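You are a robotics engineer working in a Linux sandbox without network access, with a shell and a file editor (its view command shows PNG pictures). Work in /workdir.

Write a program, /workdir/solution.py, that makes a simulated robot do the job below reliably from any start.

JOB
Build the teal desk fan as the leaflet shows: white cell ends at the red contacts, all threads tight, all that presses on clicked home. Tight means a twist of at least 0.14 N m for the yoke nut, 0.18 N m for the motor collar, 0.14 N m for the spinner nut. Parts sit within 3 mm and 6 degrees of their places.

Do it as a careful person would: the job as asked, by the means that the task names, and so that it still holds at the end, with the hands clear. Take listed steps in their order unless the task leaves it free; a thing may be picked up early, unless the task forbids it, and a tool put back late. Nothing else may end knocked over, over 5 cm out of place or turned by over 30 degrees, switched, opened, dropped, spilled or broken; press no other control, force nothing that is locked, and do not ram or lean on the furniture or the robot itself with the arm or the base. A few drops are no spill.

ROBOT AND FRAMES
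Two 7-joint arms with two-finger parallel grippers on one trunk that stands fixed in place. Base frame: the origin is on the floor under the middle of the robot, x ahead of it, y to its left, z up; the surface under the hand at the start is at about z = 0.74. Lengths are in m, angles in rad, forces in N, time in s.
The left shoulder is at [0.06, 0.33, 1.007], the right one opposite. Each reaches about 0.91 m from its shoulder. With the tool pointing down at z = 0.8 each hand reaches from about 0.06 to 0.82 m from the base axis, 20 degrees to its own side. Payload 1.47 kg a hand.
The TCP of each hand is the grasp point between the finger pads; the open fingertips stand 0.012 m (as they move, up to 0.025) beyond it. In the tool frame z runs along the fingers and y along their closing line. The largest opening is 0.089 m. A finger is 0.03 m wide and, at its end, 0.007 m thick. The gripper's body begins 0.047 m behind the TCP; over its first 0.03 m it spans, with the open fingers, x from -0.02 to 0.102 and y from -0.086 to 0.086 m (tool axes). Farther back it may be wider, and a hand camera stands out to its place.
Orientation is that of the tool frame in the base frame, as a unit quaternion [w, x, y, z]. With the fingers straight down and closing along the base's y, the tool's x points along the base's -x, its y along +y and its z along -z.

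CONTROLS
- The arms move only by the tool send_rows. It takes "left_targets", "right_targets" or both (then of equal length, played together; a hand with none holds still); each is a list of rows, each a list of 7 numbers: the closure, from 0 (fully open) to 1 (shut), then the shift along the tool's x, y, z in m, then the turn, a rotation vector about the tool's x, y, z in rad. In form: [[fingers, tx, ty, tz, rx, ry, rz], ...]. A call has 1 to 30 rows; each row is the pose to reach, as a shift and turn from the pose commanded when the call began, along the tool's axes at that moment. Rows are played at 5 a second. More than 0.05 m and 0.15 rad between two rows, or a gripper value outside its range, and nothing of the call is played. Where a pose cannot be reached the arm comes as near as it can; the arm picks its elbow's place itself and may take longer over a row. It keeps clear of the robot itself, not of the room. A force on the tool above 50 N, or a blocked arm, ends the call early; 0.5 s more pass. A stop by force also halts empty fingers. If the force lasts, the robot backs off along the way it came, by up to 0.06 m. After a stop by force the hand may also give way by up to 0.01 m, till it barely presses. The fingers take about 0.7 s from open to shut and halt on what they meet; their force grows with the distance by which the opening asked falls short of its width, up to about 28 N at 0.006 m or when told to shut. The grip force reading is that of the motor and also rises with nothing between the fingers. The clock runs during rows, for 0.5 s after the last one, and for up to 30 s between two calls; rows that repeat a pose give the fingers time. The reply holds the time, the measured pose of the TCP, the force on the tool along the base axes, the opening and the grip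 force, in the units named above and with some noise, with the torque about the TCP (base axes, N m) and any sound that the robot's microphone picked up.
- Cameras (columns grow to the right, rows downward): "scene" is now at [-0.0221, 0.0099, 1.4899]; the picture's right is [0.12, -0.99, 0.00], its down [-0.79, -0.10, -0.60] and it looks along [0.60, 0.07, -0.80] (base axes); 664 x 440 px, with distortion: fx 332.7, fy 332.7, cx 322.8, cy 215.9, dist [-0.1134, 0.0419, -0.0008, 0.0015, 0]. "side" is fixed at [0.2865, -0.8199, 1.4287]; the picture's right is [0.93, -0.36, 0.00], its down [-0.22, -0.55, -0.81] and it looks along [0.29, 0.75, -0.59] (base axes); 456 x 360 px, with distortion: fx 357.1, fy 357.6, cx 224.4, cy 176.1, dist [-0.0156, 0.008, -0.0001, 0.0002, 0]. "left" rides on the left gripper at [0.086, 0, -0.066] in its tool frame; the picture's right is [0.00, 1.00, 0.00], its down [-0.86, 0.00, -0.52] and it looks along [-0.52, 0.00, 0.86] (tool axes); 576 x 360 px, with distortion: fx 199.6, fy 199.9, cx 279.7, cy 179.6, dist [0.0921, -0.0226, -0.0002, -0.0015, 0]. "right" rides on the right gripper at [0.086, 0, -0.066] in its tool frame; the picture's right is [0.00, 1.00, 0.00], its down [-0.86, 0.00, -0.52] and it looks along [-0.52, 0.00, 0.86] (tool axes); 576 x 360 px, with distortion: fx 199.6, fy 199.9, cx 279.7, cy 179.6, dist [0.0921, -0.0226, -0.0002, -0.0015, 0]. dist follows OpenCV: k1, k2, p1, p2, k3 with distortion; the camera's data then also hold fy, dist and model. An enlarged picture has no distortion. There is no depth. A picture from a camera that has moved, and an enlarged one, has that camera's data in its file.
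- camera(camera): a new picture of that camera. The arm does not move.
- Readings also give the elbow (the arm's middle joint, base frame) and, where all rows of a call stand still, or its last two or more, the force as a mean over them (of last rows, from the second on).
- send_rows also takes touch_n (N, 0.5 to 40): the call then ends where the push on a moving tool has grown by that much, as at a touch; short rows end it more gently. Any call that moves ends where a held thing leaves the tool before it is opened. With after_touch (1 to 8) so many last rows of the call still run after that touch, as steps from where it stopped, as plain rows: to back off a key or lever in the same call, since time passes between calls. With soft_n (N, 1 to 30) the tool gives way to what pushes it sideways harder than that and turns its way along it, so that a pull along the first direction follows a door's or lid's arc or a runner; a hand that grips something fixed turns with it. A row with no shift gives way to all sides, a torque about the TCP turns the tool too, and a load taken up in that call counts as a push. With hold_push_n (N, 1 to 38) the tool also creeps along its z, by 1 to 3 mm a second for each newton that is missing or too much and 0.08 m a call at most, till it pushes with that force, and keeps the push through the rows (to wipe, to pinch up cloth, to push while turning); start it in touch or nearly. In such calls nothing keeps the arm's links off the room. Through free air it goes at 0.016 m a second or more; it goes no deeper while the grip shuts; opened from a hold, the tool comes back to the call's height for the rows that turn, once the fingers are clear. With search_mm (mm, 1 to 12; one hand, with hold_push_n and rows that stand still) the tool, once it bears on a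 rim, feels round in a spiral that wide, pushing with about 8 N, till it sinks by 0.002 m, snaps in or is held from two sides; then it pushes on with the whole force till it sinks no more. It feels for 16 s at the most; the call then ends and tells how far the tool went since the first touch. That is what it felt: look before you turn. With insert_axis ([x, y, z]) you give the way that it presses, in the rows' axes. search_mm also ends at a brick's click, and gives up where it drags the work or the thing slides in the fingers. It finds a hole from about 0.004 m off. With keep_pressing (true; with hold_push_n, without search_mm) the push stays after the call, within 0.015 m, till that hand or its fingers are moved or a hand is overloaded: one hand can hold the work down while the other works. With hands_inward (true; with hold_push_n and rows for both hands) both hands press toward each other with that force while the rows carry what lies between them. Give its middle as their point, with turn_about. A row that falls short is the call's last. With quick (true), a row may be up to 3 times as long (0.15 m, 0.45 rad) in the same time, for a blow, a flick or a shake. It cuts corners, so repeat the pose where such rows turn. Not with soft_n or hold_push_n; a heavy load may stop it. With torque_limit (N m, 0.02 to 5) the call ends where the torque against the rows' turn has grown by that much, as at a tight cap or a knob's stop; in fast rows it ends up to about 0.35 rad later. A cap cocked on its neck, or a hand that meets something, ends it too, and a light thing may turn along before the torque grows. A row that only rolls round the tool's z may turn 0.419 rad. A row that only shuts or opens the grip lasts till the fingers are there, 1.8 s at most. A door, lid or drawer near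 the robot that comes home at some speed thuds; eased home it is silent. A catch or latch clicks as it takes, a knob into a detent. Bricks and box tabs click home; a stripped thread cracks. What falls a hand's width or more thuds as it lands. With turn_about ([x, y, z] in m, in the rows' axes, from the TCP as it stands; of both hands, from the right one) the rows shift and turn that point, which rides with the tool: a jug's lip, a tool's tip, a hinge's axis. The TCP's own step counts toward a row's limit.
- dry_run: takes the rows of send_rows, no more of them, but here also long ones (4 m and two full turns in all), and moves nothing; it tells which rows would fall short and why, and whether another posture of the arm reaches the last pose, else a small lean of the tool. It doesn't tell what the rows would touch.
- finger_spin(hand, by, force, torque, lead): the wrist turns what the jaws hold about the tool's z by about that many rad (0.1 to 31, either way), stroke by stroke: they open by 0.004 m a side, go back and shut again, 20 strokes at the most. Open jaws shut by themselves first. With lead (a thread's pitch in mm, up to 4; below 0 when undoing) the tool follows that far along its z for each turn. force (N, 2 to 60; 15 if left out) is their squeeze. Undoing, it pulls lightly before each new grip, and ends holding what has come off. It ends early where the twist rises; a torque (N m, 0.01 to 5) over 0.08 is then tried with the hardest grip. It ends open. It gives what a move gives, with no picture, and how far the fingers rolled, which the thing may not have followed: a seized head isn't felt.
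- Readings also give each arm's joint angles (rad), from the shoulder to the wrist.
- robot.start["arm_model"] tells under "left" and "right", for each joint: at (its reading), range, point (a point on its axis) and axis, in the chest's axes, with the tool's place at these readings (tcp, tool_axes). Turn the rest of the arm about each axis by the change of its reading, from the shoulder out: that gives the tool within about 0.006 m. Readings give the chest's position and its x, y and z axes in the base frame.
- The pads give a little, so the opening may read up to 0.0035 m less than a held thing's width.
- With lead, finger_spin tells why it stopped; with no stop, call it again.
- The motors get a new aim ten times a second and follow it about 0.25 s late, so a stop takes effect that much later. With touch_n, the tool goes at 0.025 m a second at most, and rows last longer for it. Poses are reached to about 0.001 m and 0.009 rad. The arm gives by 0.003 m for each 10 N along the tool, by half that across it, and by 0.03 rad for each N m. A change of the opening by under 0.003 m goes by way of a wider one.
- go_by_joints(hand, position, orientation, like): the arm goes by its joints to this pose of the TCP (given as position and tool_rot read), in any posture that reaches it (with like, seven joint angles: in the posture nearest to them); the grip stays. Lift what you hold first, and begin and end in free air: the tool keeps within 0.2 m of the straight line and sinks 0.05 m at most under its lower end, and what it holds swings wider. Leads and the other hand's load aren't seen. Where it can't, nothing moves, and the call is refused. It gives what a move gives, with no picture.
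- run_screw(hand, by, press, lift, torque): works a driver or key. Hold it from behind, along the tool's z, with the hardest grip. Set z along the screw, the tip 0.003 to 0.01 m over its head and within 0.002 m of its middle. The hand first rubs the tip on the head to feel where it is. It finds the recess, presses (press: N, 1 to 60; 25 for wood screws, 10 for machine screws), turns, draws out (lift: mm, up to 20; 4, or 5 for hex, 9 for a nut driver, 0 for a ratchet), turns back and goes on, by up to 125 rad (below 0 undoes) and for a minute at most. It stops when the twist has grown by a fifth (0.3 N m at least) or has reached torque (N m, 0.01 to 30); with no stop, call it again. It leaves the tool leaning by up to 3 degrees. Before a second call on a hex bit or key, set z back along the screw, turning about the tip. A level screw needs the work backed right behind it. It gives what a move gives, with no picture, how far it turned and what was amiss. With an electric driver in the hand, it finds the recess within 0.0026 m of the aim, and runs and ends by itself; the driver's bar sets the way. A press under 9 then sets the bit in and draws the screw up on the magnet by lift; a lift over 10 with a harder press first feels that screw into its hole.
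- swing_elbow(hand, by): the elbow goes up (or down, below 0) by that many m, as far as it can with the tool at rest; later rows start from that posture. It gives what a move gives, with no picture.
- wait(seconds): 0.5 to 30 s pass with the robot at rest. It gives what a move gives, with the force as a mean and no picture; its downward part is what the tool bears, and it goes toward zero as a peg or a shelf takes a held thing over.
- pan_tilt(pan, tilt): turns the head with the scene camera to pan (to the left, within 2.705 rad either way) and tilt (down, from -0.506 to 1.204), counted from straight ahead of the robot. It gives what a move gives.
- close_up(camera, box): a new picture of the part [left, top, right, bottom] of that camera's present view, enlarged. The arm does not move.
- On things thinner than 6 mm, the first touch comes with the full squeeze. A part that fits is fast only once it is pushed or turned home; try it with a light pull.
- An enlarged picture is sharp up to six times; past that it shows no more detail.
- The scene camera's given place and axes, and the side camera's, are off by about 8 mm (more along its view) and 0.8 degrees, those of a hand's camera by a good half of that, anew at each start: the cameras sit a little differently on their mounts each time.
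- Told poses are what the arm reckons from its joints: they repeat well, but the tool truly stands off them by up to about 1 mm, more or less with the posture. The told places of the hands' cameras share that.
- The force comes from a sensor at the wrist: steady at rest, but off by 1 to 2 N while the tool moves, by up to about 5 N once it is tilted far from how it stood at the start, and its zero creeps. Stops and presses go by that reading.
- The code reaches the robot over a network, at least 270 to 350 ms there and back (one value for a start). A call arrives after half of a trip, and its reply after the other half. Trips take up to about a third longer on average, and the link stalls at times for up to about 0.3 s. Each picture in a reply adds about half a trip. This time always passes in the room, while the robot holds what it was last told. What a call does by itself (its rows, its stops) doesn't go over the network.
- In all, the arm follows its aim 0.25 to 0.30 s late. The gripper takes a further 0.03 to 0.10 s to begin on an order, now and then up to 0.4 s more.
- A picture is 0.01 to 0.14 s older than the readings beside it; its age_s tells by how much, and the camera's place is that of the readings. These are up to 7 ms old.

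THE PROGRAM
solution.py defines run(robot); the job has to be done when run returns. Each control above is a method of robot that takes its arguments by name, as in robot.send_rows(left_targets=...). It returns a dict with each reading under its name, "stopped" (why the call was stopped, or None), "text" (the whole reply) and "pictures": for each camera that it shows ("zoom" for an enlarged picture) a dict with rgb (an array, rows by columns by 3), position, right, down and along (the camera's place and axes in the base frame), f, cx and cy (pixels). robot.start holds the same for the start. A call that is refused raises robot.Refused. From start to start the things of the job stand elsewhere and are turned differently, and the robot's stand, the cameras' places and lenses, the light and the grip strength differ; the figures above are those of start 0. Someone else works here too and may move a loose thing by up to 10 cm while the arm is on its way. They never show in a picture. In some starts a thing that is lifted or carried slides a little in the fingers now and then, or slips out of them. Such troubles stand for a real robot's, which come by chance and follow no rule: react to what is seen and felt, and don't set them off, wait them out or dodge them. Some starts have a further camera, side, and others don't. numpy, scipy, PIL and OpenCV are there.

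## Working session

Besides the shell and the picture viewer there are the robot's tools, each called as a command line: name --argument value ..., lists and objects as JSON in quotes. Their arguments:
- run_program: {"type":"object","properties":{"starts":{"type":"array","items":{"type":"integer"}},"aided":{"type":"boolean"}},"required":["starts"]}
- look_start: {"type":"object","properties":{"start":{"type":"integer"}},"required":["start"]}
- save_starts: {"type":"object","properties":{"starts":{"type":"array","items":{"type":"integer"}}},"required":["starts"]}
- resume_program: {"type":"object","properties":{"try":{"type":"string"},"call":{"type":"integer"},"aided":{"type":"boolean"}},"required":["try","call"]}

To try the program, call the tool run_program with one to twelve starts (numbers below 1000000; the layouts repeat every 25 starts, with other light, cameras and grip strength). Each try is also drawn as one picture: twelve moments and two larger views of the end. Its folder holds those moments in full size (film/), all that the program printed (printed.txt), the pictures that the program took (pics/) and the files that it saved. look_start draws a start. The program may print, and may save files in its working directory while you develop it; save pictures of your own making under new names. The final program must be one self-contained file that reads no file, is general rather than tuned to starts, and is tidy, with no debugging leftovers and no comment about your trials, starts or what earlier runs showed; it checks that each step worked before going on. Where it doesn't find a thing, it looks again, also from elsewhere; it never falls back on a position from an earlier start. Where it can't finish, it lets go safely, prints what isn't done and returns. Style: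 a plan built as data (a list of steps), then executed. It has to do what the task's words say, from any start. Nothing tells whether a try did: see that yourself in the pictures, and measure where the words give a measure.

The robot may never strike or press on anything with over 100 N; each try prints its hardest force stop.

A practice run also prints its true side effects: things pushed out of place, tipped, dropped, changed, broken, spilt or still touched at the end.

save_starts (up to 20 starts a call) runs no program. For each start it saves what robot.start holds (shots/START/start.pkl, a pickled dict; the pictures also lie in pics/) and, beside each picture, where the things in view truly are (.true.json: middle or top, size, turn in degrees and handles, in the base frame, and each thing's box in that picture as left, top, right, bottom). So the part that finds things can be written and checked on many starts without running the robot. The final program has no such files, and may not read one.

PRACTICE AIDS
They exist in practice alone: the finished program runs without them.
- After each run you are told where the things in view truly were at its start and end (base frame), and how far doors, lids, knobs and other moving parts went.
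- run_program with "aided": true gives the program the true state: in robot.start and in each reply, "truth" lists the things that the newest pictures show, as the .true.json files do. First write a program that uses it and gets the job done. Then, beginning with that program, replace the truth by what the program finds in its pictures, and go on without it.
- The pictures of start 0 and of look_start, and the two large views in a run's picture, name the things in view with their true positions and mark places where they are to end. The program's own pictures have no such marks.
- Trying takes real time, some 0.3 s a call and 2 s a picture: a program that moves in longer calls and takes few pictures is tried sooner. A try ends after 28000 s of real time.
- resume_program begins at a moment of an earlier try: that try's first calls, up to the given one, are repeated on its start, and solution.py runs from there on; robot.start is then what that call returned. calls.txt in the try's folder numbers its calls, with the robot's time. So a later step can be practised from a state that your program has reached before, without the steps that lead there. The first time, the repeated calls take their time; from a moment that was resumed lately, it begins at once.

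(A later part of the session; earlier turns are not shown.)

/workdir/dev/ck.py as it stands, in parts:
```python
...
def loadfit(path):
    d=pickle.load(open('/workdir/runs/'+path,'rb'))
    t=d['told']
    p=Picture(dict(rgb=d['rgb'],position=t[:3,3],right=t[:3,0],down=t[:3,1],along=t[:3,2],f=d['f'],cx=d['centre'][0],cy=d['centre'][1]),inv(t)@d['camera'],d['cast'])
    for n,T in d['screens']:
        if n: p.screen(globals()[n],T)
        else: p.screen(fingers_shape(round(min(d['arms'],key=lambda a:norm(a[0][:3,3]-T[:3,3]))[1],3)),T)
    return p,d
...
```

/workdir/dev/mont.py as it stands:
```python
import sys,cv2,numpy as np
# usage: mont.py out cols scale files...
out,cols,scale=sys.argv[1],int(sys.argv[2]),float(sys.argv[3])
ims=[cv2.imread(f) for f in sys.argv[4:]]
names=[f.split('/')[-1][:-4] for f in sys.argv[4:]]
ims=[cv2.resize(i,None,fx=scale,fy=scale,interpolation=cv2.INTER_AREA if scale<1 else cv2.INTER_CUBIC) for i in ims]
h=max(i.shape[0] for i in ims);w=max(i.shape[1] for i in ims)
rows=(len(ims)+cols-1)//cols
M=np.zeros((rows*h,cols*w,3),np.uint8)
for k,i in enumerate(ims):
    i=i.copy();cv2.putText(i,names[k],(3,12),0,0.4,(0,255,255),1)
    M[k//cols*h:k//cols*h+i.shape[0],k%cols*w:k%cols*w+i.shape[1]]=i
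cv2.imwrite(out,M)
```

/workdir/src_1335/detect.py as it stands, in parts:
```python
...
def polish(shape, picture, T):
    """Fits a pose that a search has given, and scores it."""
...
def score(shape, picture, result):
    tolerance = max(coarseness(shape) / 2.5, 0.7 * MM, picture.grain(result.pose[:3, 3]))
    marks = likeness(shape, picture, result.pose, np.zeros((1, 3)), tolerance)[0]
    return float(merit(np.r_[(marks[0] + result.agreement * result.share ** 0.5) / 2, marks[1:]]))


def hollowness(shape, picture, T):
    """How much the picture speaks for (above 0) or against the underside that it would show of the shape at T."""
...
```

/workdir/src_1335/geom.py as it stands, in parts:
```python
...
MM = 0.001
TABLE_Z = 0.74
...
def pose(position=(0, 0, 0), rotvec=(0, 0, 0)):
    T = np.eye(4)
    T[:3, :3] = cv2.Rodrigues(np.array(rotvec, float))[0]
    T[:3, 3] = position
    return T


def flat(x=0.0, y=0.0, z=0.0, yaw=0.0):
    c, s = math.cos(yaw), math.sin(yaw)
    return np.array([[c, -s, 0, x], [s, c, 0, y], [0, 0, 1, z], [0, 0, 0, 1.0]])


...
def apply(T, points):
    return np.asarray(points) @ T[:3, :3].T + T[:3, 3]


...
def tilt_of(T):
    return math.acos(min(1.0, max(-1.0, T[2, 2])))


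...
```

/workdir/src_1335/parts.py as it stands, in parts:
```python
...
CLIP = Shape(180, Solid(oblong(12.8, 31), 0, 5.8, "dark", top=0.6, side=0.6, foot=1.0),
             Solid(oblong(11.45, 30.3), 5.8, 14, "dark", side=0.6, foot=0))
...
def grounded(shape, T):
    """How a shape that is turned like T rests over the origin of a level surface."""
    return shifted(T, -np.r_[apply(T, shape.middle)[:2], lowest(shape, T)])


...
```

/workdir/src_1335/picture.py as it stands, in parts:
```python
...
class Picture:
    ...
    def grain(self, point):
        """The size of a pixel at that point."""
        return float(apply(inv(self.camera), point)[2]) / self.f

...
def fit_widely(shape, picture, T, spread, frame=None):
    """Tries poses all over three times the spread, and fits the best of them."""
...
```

View /workdir/v/a.png

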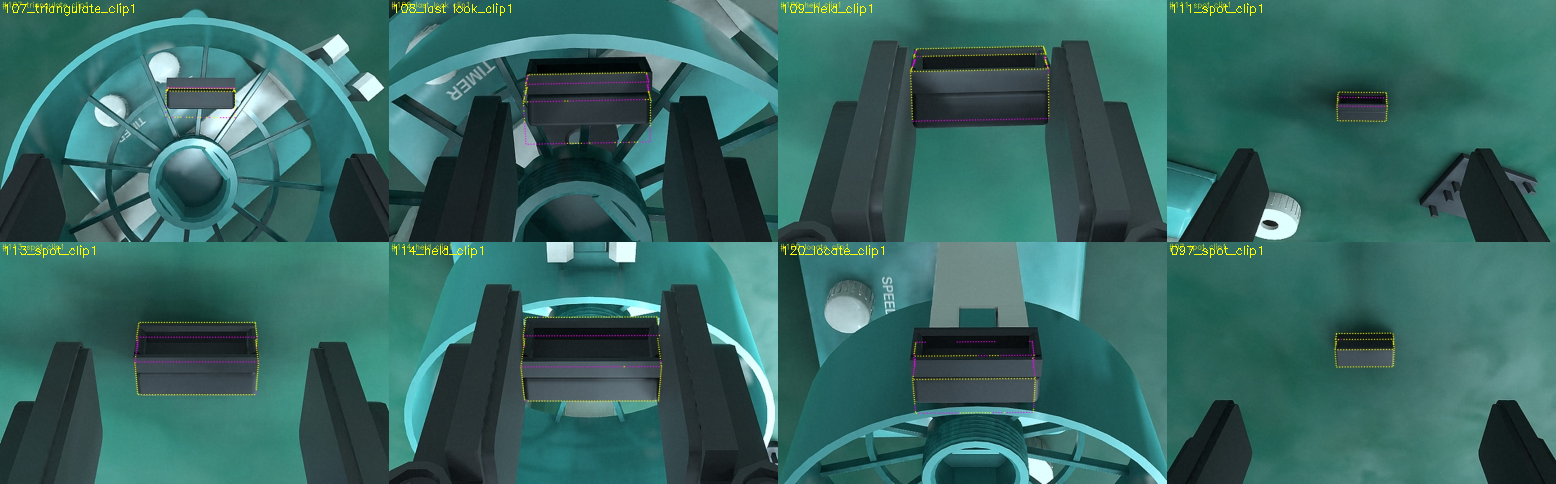

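```bash
cd /workdir; awk '/STEP 15/,/STEP 16/' runs/040_start161/log.txt | grep -v "CHANGES\|on mat\|candidates\| press \|spot [^c]" | cut -c1-150 | head -60; sed -n 120,150p src/parts.py; sed -n 80,105p src/parts.py; sed -n 14,68p src/shape.py
```

```text
[520 876s] === STEP 15 clip 
[524 884s] spot clip1 0.84 #119
[524 884s] spot clip1 0.85 #120
[526 887s] last look clip1 0.76 1.00 [-0.14  0.27  0.    0.    0.   -6.08] #121
[526 887s] spot clip1 0.86 #122
[528 891s] shut clip1 30.80 31.00 [ 0.5 -0.8 -0.3] None 
[532 898s] held clip1 SUNK 0.58 0.76 0.80 [-0.06  0.93 -1.75 -0.01 -1.15  0.65] #123
[534 902s] set down [-0.31  0.09 -0.95] [ 0.5 -0.6  0. ] 
[538 907s] spot clip1 0.82 #124
[538 907s] spot clip1 0.94 #125
[540 910s] spot clip1 0.93 #126
[540 910s] spot clip1 0.93 #127
[542 913s] last look clip1 0.88 1.00 [ 0.03  0.19  0.    0.    0.   -1.35] #128
[542 913s] spot clip1 0.95 #129
[544 917s] shut clip1 30.80 31.00 [ 0.4 -0.7  0. ] None 
[549 925s] held clip1 firm 0.75 0.86 0.90 [-0.21  0.45  0.07 -0.06 -1.88  0.63] #130
[551 929s] set down [ 0.42 -0.27 -0.87] [ 0.5 -0.5  0.1] 
[556 937s] spot clip1 0.81 #131
[556 937s] spot clip1 0.81 #132
[558 940s] last look clip1 0.46 1.00 [ 0.41 -0.28  0.    0.    0.   12.83] #133
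[558 940s] spot clip1 0.91 #134
[559 942s] TROUBLE the clip1 is no longer under the hand as it seemed to be  
[564 952s] spot clip1 0.92 #135
[564 952s] spot clip1 0.79 #136
[568 959s] spot clip1 0.64 #137
[568 959s] spot clip1 0.86 #138
[570 963s] spot clip1 0.90 #139
[570 963s] spot clip1 0.82 #140
[572 966s] last look clip1 0.43 1.00 [0.24 0.15 0.   0.   0.   9.11] #141
[572 966s] spot clip1 0.93 #142
[573 968s] TROUBLE the clip1 is no longer under the hand as it seemed to be  
[578 978s] spot clip1 0.88 #143
[578 978s] spot clip1 0.88 #144
[580 982s] last look clip1 0.79 1.00 [ 0.05 -0.52  0.    0.    0.    3.88] #145
[580 982s] spot clip1 0.92 #146
[582 986s] shut clip1 30.80 31.00 [ 0.4 -0.3 -0.2] None 
[585 989s] REFUSED [ 0.28  0.17  0.    2.81 -0.01 -0.83  0.  ] [ 0.29  0.54  0.    1.49 -0.    1.48  0.  ] it found no way there; nothing moved 
[589 995s] held clip1 SUNK 0.53 0.75 0.81 [-0.26  1.02 -1.83 -1.68 -1.03 -6.75] #147
[591 999s] set down [-0.38  0.02 -0.74] [ 0.  -0.6  0.1] 
[595 1004s] spot clip1 0.84 #148
[595 1004s] spot clip1 0.94 #149
[597 1006s] spot clip1 0.94 #150
[597 1006s] spot clip1 0.94 #151
[599 1010s] last look clip1 0.89 1.00 [-0.16 -0.05  0.    0.    0.   -3.63] #152
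[599 1010s] spot clip1 0.97 #153
[601 1014s] shut clip1 30.80 31.00 [ 0.3 -0.5  0. ] None 
[606 1021s] held clip1 firm 0.72 0.84 0.90 [-0.5   0.47  0.23 -0.22 -3.97  3.43] #154
[608 1025s] set down [-0.23  0.29 -1.  ] [ 0.1 -0.6  0.4] 
[613 1032s] spot clip1 0.81 #155
[613 1032s] spot clip1 0.91 #156
[616 1037s] spot clip1 0.84 #157
[616 1037s] spot clip1 0.84 #158
[618 1041s] last look clip1 0.75 1.00 [ 0.27 -0.14  0.    0.    0.   -1.39] #159
[618 1041s] spot clip1 0.90 #160
[620 1044s] shut clip1 30.80 31.00 [ 0.6 -0.4  0. ] None 
[625 1052s] held clip1 SUNK 0.56 0.78 0.81 [-0.04  0.89 -1.74 -0.54 -1.13 -1.9 ] #161
[627 1056s] set down [-0.12 -0.06 -0.77] [ 0.2 -0.6  0. ] 
[631 1061s] spot clip1 0.83 #162
[631 1061s] spot clip1 0.83 #163
[633 1064s] last look clip1 0.56 1.00 [ 0.26 -0.07  0.    0.    0.    1.33] #164
    return apply(T, shape.corners)[:, 2].min()


def grounded(shape, T):
    """How a shape that is turned like T rests over the origin of a level surface."""
    return shifted(T, -np.r_[apply(T, shape.middle)[:2], lowest(shape, T)])


TOPPLED = {
    WEIGHT: [(0, 90)],
    BOARD: [(108, 0)],
    KNOB: [(90, 0), (180, 0)],
    YOKE: [(90, 0)],
    NUT: [(90, 0), (180, 0)],
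    CLIP: [(0, 90), (90, 0), (180, 0)],
    MOTOR: [(0, 90), (90, 0), (0, 104), (108, 0)],
    COLLAR: [(90, 0), (180, 0)],
    SPINNER: [(90, 0), (180, 0)],
    CAP: [(90, 0), (180, 0)],
}


# Two rings on a part's underside, and their height (mm). Only on that side is the inner one much the darker.
UNDERSIDES = {KNOB: (disc(4), disc(13), 0), SPINNER: (disc(4), disc(13), 0), NUT: (disc(14), disc(25), 4),
              COLLAR: (disc(35), disc(42.5), 0), CLIP: (disc(1) * (7, 24), disc(1) * (11, 30), 0)}


def rests(shape):
    """The ways in which a shape may come to rest, the upright one first."""
    return [np.eye(4)] + [grounded(shape, pose(rotvec=np.radians([*tip, 0]))) for tip in TOPPLED.get(shape, ())]
               Solid(disc(46.3), 0, 12, "light", [disc(39.1)], top=0, side=0.3))

BLADE = np.array([(10.6, -7.8, 0.2), (23.4, -14.1, 0.2), (37.7, -18.5, 0.2), (54.1, -17.6, 0.2),
                  (54.3, 17.6, 11.3), (41.2, 7.8, 11.3), (27.7, 3.5, 11.0), (13.0, 1.7, 11.1)])
IMPELLER = Shape(
    72,
    Solid(disc(26), 0, 19, "grey", [disc(6.6)], side=0.3, foot=0),
    *(Sheet(apply(flat_mm(degrees=72 * k), BLADE), "grey", 0.4) for k in range(5)))

SPINNER = Shape(0, Solid(disc(22.4), 0, 10, "orange", top=0.4, side=0.4),
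                Solid(disc(19.9), 10, 12.7, "orange", top=0.7, side=0, foot=0))

GRILLE = Shape(
    0,
    Solid(disc(136.7), 0, 21.9, "light", [disc(125.2)], side=0.5),
    Solid(disc(86.5), 19, 21.9, "light", [disc(82.1)], **FAINT),
    Solid(disc(42.2), 19, 31.5, "light", [disc(30.6)], side=0.2, foot=0))

CAP = Shape(0, Solid(disc(38.3), 6, 13.2, "light", mirror=True, side=0.3, foot=0.2, fillet=0.8),
            Solid(disc(30), 0, 6, top=0, side=0.01, foot=0.01, fillet=0.6))

RACK_FLOOR = 6.2 * MM
RACK = Shape(
    180,
    Solid(oblong(71.5, 63.3), 0, 6.2, "dark", side=0.5, foot=0.5),
    *(Solid(oblong(6, 3, 26 * k, y), 6.2, 15, "dark", **FAINT) for k in BOTH for y in (-28, -6, 6, 28)))
        middle = np.array(sign) * [width / 2 - corner, depth / 2 - corner] + [x, y]
        arcs.append(middle + corner * np.c_[np.cos(angles), np.sin(angles)])
    return np.vstack(arcs)


def disc(diameter, x=0.0, y=0.0, flats=None):
    """A circle, or with flats one that is cut to that width along x."""
    if flats is None:
        angles = np.linspace(0, 2 * math.pi, 48 if diameter > 35 else 24, endpoint=False)
    else:
        start = math.acos(flats / diameter)
        half = np.linspace(start, math.pi - start, 10)
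        angles = np.r_[half, half + math.pi]
    return diameter / 2 * np.c_[np.cos(angles), np.sin(angles)] + [x, y]


class Solid:
    """An outline, perhaps with holes, between two heights.

    top, side and foot say how far these edges can be trusted in a picture; fillet is their radius.
    Faces that mirror their surroundings show their colour only where they look upward, and only from afar.
    """

    def __init__(self, outline, low, high, colour=None, holes=(), top=1.0, side=1.0, foot=0.3,
                 fillet=0.0, mirror=False, frame=np.eye(4)):
        self.loops = [outline * MM] + [hole[::-1] * MM for hole in holes]
        self.low, self.high, self.fillet = low * MM, high * MM, fillet * MM
        self.colour, self.mirror = colour, mirror
        self.trust = (top, side, foot)
        self.frame = frame
        self.starts = np.vstack(self.loops)
        self.spans = np.vstack([np.roll(loop, -1, 0) - loop for loop in self.loops])
        self.lengths = np.linalg.norm(self.spans, axis=1)
        self.outward = self.spans[:, ::-1] * [1, -1] / self.lengths[:, None]
        counts = np.cumsum([0] + [len(loop) for loop in self.loops])
        self.before = np.concatenate([np.roll(np.arange(a, b), 1) for a, b in zip(counts, counts[1:])])
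        self.corners = apply(frame, [(*xy, z) for xy in self.loops[0] for z in (self.low, self.high)])
        self.centred = np.ptp(np.linalg.norm(self.corners[:, :2], axis=1)) < 1e-6 and len(outline) > 20

    def around(self, spacing):
        """Evenly spaced places on the outline, and the stretch that each lies on."""
        ends = np.cumsum(self.lengths)
        count = max(4, int(ends[-1] / spacing))
        along = (np.arange(count) + 0.5) * ends[-1] / count
        k = np.searchsorted(ends, along)
        return self.starts[k] + self.spans[k] * (1 - (ends[k] - along) / self.lengths[k])[:, None], k

    def heights(self, spacing):
        count = max(1, int((self.high - self.low) / spacing))
        return self.low + (np.arange(count) + 0.5) * (self.high - self.low) / count

    def covers(self, xy):
        """Whether each place lies within the outline."""
        above = np.c_[xy, np.full(len(xy), self.high + MM)]
        return self.hides(apply(self.frame, above), apply(self.frame, [1e-3, 2e-3, -1e3]))
```

```bash
cd /workdir/runs; python ../dev/mont.py /workdir/v/a.png 5 0.36 040_start161/fits/{120,122,125,127,129,132,134,136,138,140,142,144,149,156,163,165}_*.jpg 040_start162/fits/{111,113}_*.jpg 040_start161/fits/{113,115}_*.jpg; awk '/STEP 15/,/STEP 16/' 040_start161/log.txt | grep -v "CHANGES\|on mat\|candidates\| press \|spot [^c]" | cut -c1-130 | sed -n 61,80p;  awk '/STEP 11/,/STEP 12/' 040_start160/log.txt | grep "held\|locate\|height\|TROUBLE\|shut" | cut -c1-130 | head -42
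```

```text
[633 1064s] spot clip1 0.95 #165
[634 1066s] TROUBLE the clip1 is no longer under the hand as it seemed to be  
[638 1072s] spot clip1 0.91 #166
[638 1072s] spot clip1 0.91 #167
[640 1076s] last look clip1 0.70 1.00 [-1.22 -0.83  0.    0.    0.    4.93] #168
[640 1076s] spot clip1 0.94 #169
[642 1080s] shut clip1 30.80 31.00 [ 0.5 -0.4 -0.1] None 
[645 1082s] REFUSED [0.28 0.75 0.01 1.26 0.   1.7  0.01] [-0.19  0.32  0.    2.47 -1.32 -0.69  0.47] it found no way there; nothin
[647 1085s] REFUSED [ 0.06  0.54 -0.01  1.87 -0.65  0.5   0.23] [-0.19  0.32  0.    2.47 -1.32 -0.69  0.47] it found no way there;
[651 1090s] held clip1 firm 0.62 0.74 0.80 [-0.88 -0.22 -0.2   0.12 -3.53 -2.25] #170
[653 1094s] set down [-0.21  0.28 -1.12] [ 0.6 -0.6  0.5] 
[658 1102s] spot clip1 0.85 #171
[658 1102s] spot clip1 0.90 #172
[661 1108s] spot clip1 0.85 #173
[661 1108s] spot clip1 0.85 #174
[663 1112s] last look clip1 0.58 1.00 [ 0.16 -0.1   0.    0.    0.   -0.98] #175
[663 1112s] spot clip1 0.85 #176
[665 1115s] shut clip1 30.80 31.00 [ 0.3 -0.6  0. ] None 
[668 1118s] REFUSED [-0.27  0.41  0.01  2.54 -1.22 -0.92  0.21] [ 0.29  0.57  0.    1.54 -0.    1.4  -0.  ] it found no way there;
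[672 1124s] held clip1 firm 0.93 0.95 0.99 [-0.5   1.06 -0.52 -0.12  4.89  1.72] #177
[304 486s] shut yoke 8.00 8.00 [-1.3  0.8  0.6] None 
[308 492s] held yoke firm 0.77 0.78 0.78 0.55 0.56 0.38 0.46 0.39 0.47 [ 0.54  0.72 -1.17  0.45 -7.43  1.96] #70
[318 513s] shut yoke 8.00 8.00 [-1.   0.   0.2] None 
[322 518s] held yoke firm 0.82 0.84 0.87 0.57 0.60 0.42 0.44 0.43 0.43 [ 0.61  0.88 -0.9   2.28 -7.26 -2.24] #74
[323 518s] locate shell 0.59 0.65 [-0.74  0.44  0.    0.    0.   -7.44] 1.58 #75
[329 530s] height 4.00 
[332 532s] held yoke firm 0.87 0.87 0.87 0.58 0.61 0.41 0.47 0.45 0.46 [ 0.37  0.05 -0.3   1.37 -4.01  0.08] #76
[333 532s] locate shell 0.60 0.64 [-0.39  0.02  0.    0.    0.    0.48] 1.58 #77
[338 543s] height 4.42 
[341 546s] held yoke firm 0.88 0.88 0.87 0.60 0.64 0.44 0.48 0.47 0.47 [ 0.11  0.05 -0.04  0.54 -0.68  0.48] #78
[342 546s] locate shell 0.55 0.63 [-0.38  0.18  0.    0.    0.   -3.17] 1.62 #79
[347 556s] height 4.65 
[350 559s] held yoke firm 0.88 0.88 0.88 0.60 0.60 0.48 0.47 0.49 0.48 [ 0.03  0.03 -0.02  0.55 -0.05 -0.44] #80
[351 559s] locate shell 0.59 0.64 [-0.   -0.3   0.    0.    0.    4.55] 1.50 #81
[356 570s] height 4.66 
[359 572s] held yoke firm 0.88 0.88 0.88 0.60 0.65 0.48 0.46 0.49 0.48 [-0.01  0.01  0.02  0.52  0.01  0.24] #82
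[360 572s] locate shell 0.55 0.63 [-0.5   0.16  0.    0.    0.   -4.12] 1.56 #83
[365 583s] height 4.87 
[368 586s] held yoke firm 0.89 0.89 0.89 0.61 0.65 0.46 0.49 0.48 0.47 [-0.06  0.03  0.05  0.17  0.39  0.66] #84
[369 586s] locate shell 0.56 0.63 [-0.26  0.12  0.    0.    0.   -1.23] 1.53 #85
[374 597s] height 4.93 
[377 599s] held yoke firm 0.88 0.88 0.88 0.60 0.65 0.46 0.48 0.47 0.47 [-0.04  0.01  0.03  0.13  0.34  0.23] #86
[378 599s] locate shell 0.55 0.64 [-0.14 -0.03  0.    0.    0.    0.39] 1.56 #87
[383 610s] height 4.78 
[384 611s] TROUBLE the yoke does not go home  
[386 614s] held yoke firm 0.83 0.82 0.82 0.58 0.64 0.43 0.48 0.42 0.44 [ 0.01 -0.02 -0.01  0.21 -0.5  -0.44] #88
[398 638s] shut yoke 8.00 8.00 [-0.6  0.8  0. ] None 
[401 641s] held yoke firm 0.81 0.82 0.83 0.58 0.60 0.46 0.47 0.45 0.46 [ 0.13  0.81 -1.05  2.54 -7.65 -1.88] #93
[402 641s] locate shell 0.55 0.64 [-0.14 -0.16  0.    0.    0.    0.62] 1.61 #94
[407 652s] height 4.35 
[410 655s] held yoke firm 0.85 0.85 0.85 0.57 0.60 0.44 0.45 0.45 0.46 [ 0.5   0.08 -0.33  1.21 -4.2  -0.19] #95
[411 655s] locate shell 0.54 0.64 [-0.42 -0.27  0.    0.    0.   -6.29] 1.52 #96
[416 666s] height 4.49 
[419 668s] held yoke firm 0.87 0.87 0.87 0.61 0.60 0.49 0.45 0.49 0.49 [ 0.1   0.11 -0.03  0.72 -0.39  0.51] #97
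[420 668s] locate shell 0.60 0.62 [0.05 0.51 0.   0.   0.   7.05] 1.45 #98
[425 679s] height 5.43 
[428 682s] held yoke firm 0.86 0.86 0.86 0.62 0.59 0.51 0.47 0.50 0.51 [ 0.01 -0.    0.    0.4   0.03  0.17] #99
[429 682s] locate shell 0.55 0.66 [-0.3  -0.04  0.    0.    0.    1.41] 1.65 #100
[434 693s] height 4.32 
[437 696s] held yoke firm 0.87 0.87 0.87 0.61 0.60 0.48 0.46 0.48 0.48 [ 0.02  0.05 -0.01  0.33  0.33 -0.05] #101
[438 696s] locate shell 0.54 0.64 [-0.49 -0.08  0.    0.    0.   -2.21] 1.59 #102
[443 706s] height 6.05 
```

View /workdir/v/a.png

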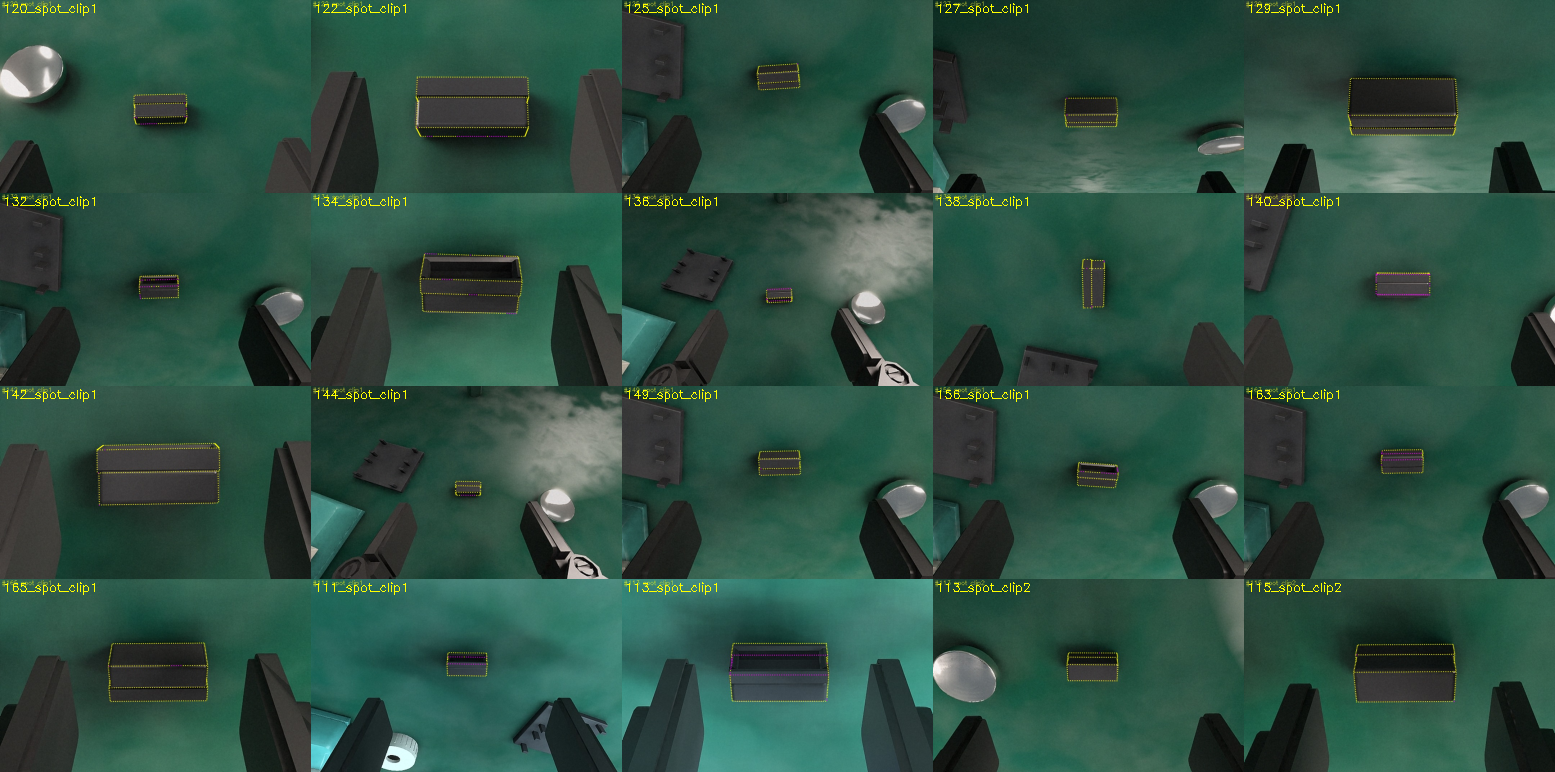

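```bash
cd /workdir; sed -n 84,150p src/shape.py; cat > /tmp/t4.py <<'E'
import sys
A=sys.argv[1:]
sys.argv=['x']
sys.path.insert(0,'/workdir/dev')
from ck import *
import ck
cases=[f'040_start161/fits/{n}.pkl' for n in (120,122,125,127,129,132,134,138,140,142,144,146,149,151,153,156,158,160,163,165,167,169,172,174,176,113,115)]+[f'040_start162/fits/{n:03d}.pkl' for n in (97,111,113)]
def ways(shape,T,eye,tip):
    long=T[:3,1]; yaw=math.atan2(-long[0],long[1]); c=apply(T,shape.middle)
    if (flat(yaw=yaw)[:3,0]@(eye-c))<0: yaw+=math.pi
    return [flat(c[0],c[1],TABLE_Z,yaw)@grounded(shape,pose(rotvec=(0,math.radians(a),0))) for a in (0,tip,-tip,180)]
for tip in [float(a) for a in A]:
  print('tip',tip,': upright | top toward camera | hollow toward camera | upside down')
  for c in cases:
    p,d=loadfit(c); out=[]
    for T in ways(CLIP,d['pose'],p.camera[:3,3],tip):
        s=polish(CLIP,p,T); s2=fit_widely(CLIP,p,s.pose,(MM,MM,0.3*MM,0.001,0.001,0.02)); s2.score=score(CLIP,p,s2)
        out.append(f'{s.score:.2f} {s.agreement:.2f} {s2.agreement:.2f} {hollowness(CLIP,p,s2.pose):+.2f}')
    print(c[9:12],c[-7:-4],f'{p.grain(d["pose"][:3,3])*1000:.2f}',f'{tilt_of(d["pose"]):.1f}',' | '.join(out))
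E
python /tmp/t4.py 90 > /tmp/o1 & python /tmp/t4.py 94.7 > /tmp/o2; wait; cat /tmp/o1 /tmp/o2
```

```text
        (xy, k), inner = self.around(spacing), self.inside(spacing)
        rows = [np.c_[xy, np.full(len(k), z), self.outward[k], np.tile([0, 1], (len(k), 1))]
                for z in self.heights(spacing)]
        rows += [np.c_[inner, np.tile([z, 0, 0, way, 0], (len(inner), 1))]
                 for z, way in ((self.low, -1), (self.high, 1))]
        rows = np.vstack(rows)
        return apply(self.frame, rows[:, :3]), rows[:, 3:6] @ self.frame[:3, :3].T, rows[:, 6] > 0

    def cloud(self, spacing):
        """Points that stand for the solid when clearances are worked out."""
        xy = np.vstack([self.around(spacing)[0], self.starts[self.lengths > spacing]])
        rims = [np.c_[xy, np.full(len(xy), z)] for z in (self.low, self.high)]
        return np.vstack([apply(self.frame, np.vstack(rims)), self.skin(2 * spacing)[0]])

    def edges(self, eye, spacing):
        """Points, directions, outward directions and trust of the edges that face the eye."""
        eye = apply(inv(self.frame), eye)
        facing = np.sum((eye[:2] - self.starts) * self.outward, 1) > 0
        xy, k = self.around(spacing)
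        ways = np.c_[self.spans[k] / self.lengths[k, None], np.zeros(len(k))]
        rows = []
        for z, sign, trust in ((self.high, 1, self.trust[0]), (self.low, -1, self.trust[2])):
            seen = facing[k] | ((eye[2] - z) * sign > 0)
            rows.append(np.c_[xy, np.full(len(k), z), ways, self.outward[k], np.tile([sign, trust], (len(k), 1))][seen])
        sharp = np.sum(self.outward * self.outward[self.before], 1) < 0.8
        for j in np.flatnonzero((facing != facing[self.before]) | (sharp & facing)):
            out = self.outward[j] + self.outward[self.before[j]]
            rows.append(np.array([[*self.starts[j], z, 0, 0, 1, *out, 0, self.trust[1]] for z in self.heights(spacing)]))
        rows = np.vstack(rows)
        rows = rows[rows[:, 9] > 0]
        turn = self.frame[:3, :3].T
        return apply(self.frame, rows[:, :3]), rows[:, 3:6] @ turn, rows[:, 6:9] @ turn, rows[:, 9]

    def hides(self, points, eye):
        """Whether this solid stands between each point and the eye."""
        back = inv(self.frame)
        points, eye = apply(back, points), apply(back, eye)
        rays = eye - points
        gap = self.starts[None] - points[:, None, :2]
        with np.errstate(divide="ignore", invalid="ignore"):
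            cross = rays[:, :1] * self.spans[:, 1] - rays[:, 1:2] * self.spans[:, 0]
            t = (gap[..., 0] * self.spans[:, 1] - gap[..., 1] * self.spans[:, 0]) / cross
            s = (gap[..., 0] * rays[:, 1:2] - gap[..., 1] * rays[:, :1]) / cross
            meets = (s >= 0) & (s < 1)
            z = points[:, 2:] + t * rays[:, 2:]
            hidden = np.any(meets & (t > 0) & (t < 1) & (z > self.low) & (z < self.high), 1)
            for level in (self.low, self.high):
                at = (level - points[:, 2]) / rays[:, 2]
                hidden |= (at > 0) & (at < 1) & (np.sum(meets & (t > at[:, None]), 1) % 2 == 1)
        return hidden


class Sheet(Solid):
    """A thin, nearly flat face with the given corners."""

    def __init__(self, corners, colour, trust):
        middle = corners.mean(0)
        frame = pose(middle * MM)
        frame[:3, :3] = Rotation.align_vectors([np.cross(corners, np.roll(corners, -1, 0)).sum(0)], [UP])[0].as_matrix()
        level = apply(inv(frame), corners * MM)
        super().__init__(level[:, :2] / MM, -0.1, 0, colour, top=trust, side=0, foot=0, frame=frame)
        self.rim = np.vstack([corners, corners[:1]]) * MM

    def edges(self, eye, spacing):
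        xy, k = self.around(spacing)
        ways = np.diff(self.rim, axis=0)[k]
        points = self.rim[k] + ways * (np.linalg.norm(xy - self.starts[k], axis=1) / self.lengths[k])[:, None]
tip 90.0 : upright | top toward camera | hollow toward camera | upside down
161 120 0.33 1.6 0.70 0.34 0.46 +0.00 | 0.84 0.80 0.80 +0.00 | 0.73 0.53 0.54 -0.18 | 0.79 0.45 0.45 -0.30
161 122 0.16 1.6 0.77 0.49 0.50 +0.00 | 0.86 0.76 0.76 +0.00 | 0.66 0.30 0.45 +0.00 | 0.90 0.71 0.74 -0.30
161 125 0.43 1.6 0.82 0.56 0.56 +0.00 | 0.94 0.87 0.88 +0.00 | 0.85 0.69 0.69 -0.30 | 0.87 0.66 0.66 -0.30
161 127 0.34 1.6 0.78 0.56 0.58 +0.00 | 0.93 0.85 0.88 +0.00 | 0.87 0.72 0.73 -0.30 | 0.75 0.47 0.47 -0.30
161 129 0.17 1.6 0.78 0.48 0.53 +0.00 | 0.96 0.88 0.91 +0.00 | 0.94 0.78 0.79 -0.30 | 0.80 0.55 0.65 -0.05
161 132 0.46 0.0 0.81 0.55 0.54 +0.00 | 0.84 0.62 0.62 +0.00 | 0.89 0.69 0.69 +0.38 | 0.83 0.51 0.52 -0.30
161 134 0.17 1.6 0.77 0.35 0.45 +0.00 | 0.86 0.62 0.63 +0.00 | 0.92 0.79 0.79 +0.31 | 0.87 0.60 0.63 -0.26
161 138 0.37 1.6 0.66 0.42 0.43 +0.00 | 0.86 0.75 0.75 +0.00 | 0.79 0.56 0.56 +0.00 | 0.76 0.39 0.46 -0.30
161 140 0.33 0.0 0.82 0.40 0.40 +0.00 | 0.73 0.37 0.56 +0.00 | 0.90 0.71 0.71 +0.00 | 0.95 0.85 0.85 -0.30
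161 142 0.14 1.6 0.77 0.43 0.54 +0.00 | 0.77 0.42 0.65 +0.00 | 0.93 0.83 0.83 +0.00 | 0.92 0.75 0.75 -0.30
161 144 0.70 1.6 0.75 0.44 0.46 +0.00 | 0.88 0.78 0.78 +0.00 | 0.84 0.74 0.75 -0.30 | 0.87 0.68 0.68 -0.30
161 146 0.16 1.6 0.79 0.56 0.56 +0.00 | 0.91 0.81 0.81 +0.00 | 0.71 0.30 0.64 +0.00 | 0.88 0.64 0.64 -0.30
161 149 0.43 1.6 0.84 0.57 0.57 +0.00 | 0.94 0.87 0.87 +0.00 | 0.87 0.71 0.71 -0.30 | 0.87 0.68 0.68 -0.25
161 151 0.34 1.6 0.78 0.59 0.59 +0.00 | 0.94 0.84 0.84 +0.00 | 0.89 0.71 0.73 -0.30 | 0.76 0.49 0.50 -0.30
161 153 0.17 1.6 0.78 0.46 0.54 +0.00 | 0.97 0.89 0.92 +0.00 | 0.94 0.78 0.80 -0.30 | 0.74 0.33 0.68 -0.07
161 156 0.42 1.6 0.82 0.58 0.58 +0.00 | 0.84 0.65 0.65 +0.00 | 0.91 0.75 0.75 +0.38 | 0.84 0.54 0.53 -0.28
161 158 0.32 1.6 0.69 0.36 0.40 +0.00 | 0.84 0.59 0.59 +0.00 | 0.77 0.50 0.52 -0.30 | 0.79 0.44 0.45 -0.30
161 160 0.16 1.6 0.79 0.48 0.49 +0.00 | 0.90 0.75 0.75 +0.00 | 0.74 0.34 0.44 +0.00 | 0.86 0.61 0.62 -0.30
161 163 0.43 0.0 0.83 0.53 0.53 +0.00 | 0.91 0.84 0.84 +0.00 | 0.88 0.70 0.70 -0.29 | 0.89 0.67 0.67 -0.30
161 165 0.18 1.6 0.81 0.57 0.58 +0.00 | 0.95 0.91 0.91 +0.00 | 0.83 0.54 0.55 -0.17 | 0.80 0.51 0.52 -0.30
161 167 0.70 1.6 0.81 0.69 0.69 +0.00 | 0.91 0.86 0.86 +0.00 | 0.83 0.75 0.75 -0.30 | 0.80 0.64 0.64 -0.28
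161 169 0.17 1.6 0.77 0.45 0.54 +0.00 | 0.97 0.88 0.91 +0.00 | 0.94 0.78 0.80 -0.30 | 0.80 0.54 0.67 -0.14
161 172 0.37 3.1 0.90 0.76 0.76 +0.00 | 0.84 0.64 0.67 +0.00 | 0.80 0.66 0.66 -0.21 | 0.90 0.78 0.79 +0.37
161 174 0.30 3.1 0.79 0.50 0.59 +0.00 | 0.76 0.50 0.52 +0.00 | 0.74 0.59 0.60 -0.29 | 0.85 0.71 0.72 +0.38
161 176 0.15 3.1 0.81 0.49 0.48 +0.00 | 0.74 0.39 0.52 +0.00 | 0.68 0.35 0.35 +0.00 | 0.85 0.58 0.62 +0.38
161 113 0.35 0.0 0.91 0.78 0.78 +0.00 | 0.71 0.41 0.41 +0.00 | 0.68 0.30 0.38 -0.27 | 0.84 0.55 0.56 -0.30
161 115 0.18 0.0 0.89 0.82 0.82 +0.00 | 0.70 0.38 0.39 +0.00 | 0.69 0.41 0.43 -0.22 | 0.80 0.52 0.53 -0.30
162 097 0.38 0.0 0.73 0.92 0.92 +0.00 | 0.54 0.49 0.49 +0.00 | 0.54 0.51 0.52 -0.22 | 0.65 0.53 0.54 -0.30
162 111 0.45 0.0 0.68 0.55 0.59 +0.00 | 0.63 0.61 0.62 +0.00 | 0.69 0.94 0.94 +0.05 | 0.71 0.68 0.68 -0.30
162 113 0.18 0.0 0.68 0.44 0.50 +0.00 | 0.67 0.49 0.59 +0.00 | 0.74 0.90 0.90 -0.02 | 0.75 0.63 0.69 -0.30
tip 94.7 : upright | top toward camera | hollow toward camera | upside down
161 120 0.33 1.6 0.70 0.34 0.46 +0.00 | 0.84 0.67 0.67 +0.00 | 0.70 0.43 0.43 -0.18 | 0.79 0.45 0.45 -0.30
161 122 0.16 1.6 0.77 0.49 0.50 +0.00 | 0.88 0.67 0.67 +0.00 | 0.71 0.50 0.50 +0.00 | 0.90 0.71 0.74 -0.30
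161 125 0.43 1.6 0.82 0.56 0.56 +0.00 | 0.94 0.85 0.85 +0.00 | 0.82 0.56 0.56 -0.30 | 0.87 0.66 0.66 -0.30
161 127 0.34 1.6 0.78 0.56 0.58 +0.00 | 0.90 0.76 0.84 +0.00 | 0.85 0.64 0.66 -0.30 | 0.75 0.47 0.47 -0.30
161 129 0.17 1.6 0.78 0.48 0.53 +0.00 | 0.92 0.74 0.76 +0.00 | 0.85 0.50 0.52 -0.30 | 0.80 0.55 0.65 -0.05
161 132 0.46 0.0 0.81 0.55 0.54 +0.00 | 0.81 0.53 0.54 +0.00 | 0.83 0.59 0.59 +0.38 | 0.83 0.51 0.52 -0.30
161 134 0.17 1.6 0.77 0.35 0.45 +0.00 | 0.78 0.43 0.43 +0.00 | 0.87 0.61 0.62 +0.22 | 0.87 0.60 0.63 -0.26
161 138 0.37 1.6 0.66 0.42 0.43 +0.00 | 0.86 0.76 0.76 +0.00 | 0.75 0.52 0.52 +0.00 | 0.76 0.39 0.46 -0.30
161 140 0.33 0.0 0.82 0.40 0.40 +0.00 | 0.72 0.37 0.52 +0.00 | 0.84 0.62 0.61 +0.00 | 0.95 0.85 0.85 -0.30
161 142 0.14 1.6 0.77 0.43 0.54 +0.00 | 0.81 0.49 0.52 +0.00 | 0.80 0.56 0.65 +0.00 | 0.92 0.75 0.75 -0.30
161 144 0.70 1.6 0.75 0.44 0.46 +0.00 | 0.89 0.77 0.74 +0.00 | 0.82 0.71 0.71 -0.24 | 0.87 0.68 0.68 -0.30
161 146 0.16 1.6 0.79 0.56 0.56 +0.00 | 0.87 0.63 0.63 +0.00 | 0.79 0.55 0.60 +0.00 | 0.88 0.64 0.64 -0.30
161 149 0.43 1.6 0.84 0.57 0.57 +0.00 | 0.94 0.85 0.85 +0.00 | 0.82 0.58 0.58 -0.30 | 0.87 0.68 0.68 -0.25
161 151 0.34 1.6 0.78 0.59 0.59 +0.00 | 0.91 0.78 0.77 +0.00 | 0.88 0.68 0.68 -0.30 | 0.76 0.49 0.50 -0.30
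161 153 0.17 1.6 0.78 0.46 0.54 +0.00 | 0.92 0.74 0.79 +0.00 | 0.85 0.50 0.51 -0.30 | 0.74 0.33 0.68 -0.07
161 156 0.42 1.6 0.82 0.58 0.58 +0.00 | 0.84 0.59 0.59 +0.00 | 0.84 0.58 0.58 +0.38 | 0.84 0.54 0.53 -0.28
161 158 0.32 1.6 0.69 0.36 0.40 +0.00 | 0.83 0.56 0.56 +0.00 | 0.76 0.46 0.48 -0.27 | 0.79 0.44 0.45 -0.30
161 160 0.16 1.6 0.79 0.48 0.49 +0.00 | 0.87 0.60 0.60 +0.00 | 0.80 0.49 0.53 +0.00 | 0.86 0.61 0.62 -0.30
161 163 0.43 0.0 0.83 0.53 0.53 +0.00 | 0.93 0.83 0.83 +0.00 | 0.82 0.57 0.57 -0.30 | 0.89 0.67 0.67 -0.30
161 165 0.18 1.6 0.81 0.57 0.58 +0.00 | 0.90 0.71 0.73 +0.00 | 0.81 0.51 0.53 -0.27 | 0.80 0.51 0.52 -0.30
161 167 0.70 1.6 0.81 0.69 0.69 +0.00 | 0.92 0.87 0.87 +0.00 | 0.81 0.73 0.73 -0.30 | 0.80 0.64 0.64 -0.28
161 169 0.17 1.6 0.77 0.45 0.54 +0.00 | 0.92 0.71 0.77 +0.00 | 0.85 0.48 0.55 -0.30 | 0.80 0.54 0.67 -0.14
161 172 0.37 3.1 0.90 0.76 0.76 +0.00 | 0.80 0.41 0.41 +0.00 | 0.76 0.49 0.54 -0.14 | 0.90 0.78 0.79 +0.37
161 174 0.30 3.1 0.79 0.50 0.59 +0.00 | 0.76 0.55 0.55 +0.00 | 0.69 0.51 0.61 -0.27 | 0.85 0.71 0.72 +0.38
161 176 0.15 3.1 0.81 0.49 0.48 +0.00 | 0.70 0.40 0.56 +0.00 | 0.71 0.50 0.51 -0.27 | 0.85 0.58 0.62 +0.38
161 113 0.35 0.0 0.91 0.78 0.78 +0.00 | 0.72 0.42 0.48 +0.00 | 0.73 0.41 0.44 -0.30 | 0.84 0.55 0.56 -0.30
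161 115 0.18 0.0 0.89 0.82 0.82 +0.00 | 0.69 0.40 0.40 +0.00 | 0.72 0.44 0.44 -0.28 | 0.80 0.52 0.53 -0.30
162 097 0.38 0.0 0.73 0.92 0.92 +0.00 | 0.56 0.53 0.53 +0.00 | 0.58 0.65 0.65 -0.25 | 0.65 0.53 0.54 -0.30
162 111 0.45 0.0 0.68 0.55 0.59 +0.00 | 0.66 0.66 0.66 +0.00 | 0.64 0.69 0.69 +0.26 | 0.71 0.68 0.68 -0.30
162 113 0.18 0.0 0.68 0.44 0.50 +0.00 | 0.68 0.46 0.50 +0.00 | 0.70 0.63 0.63 +0.03 | 0.75 0.63 0.69 -0.30
```

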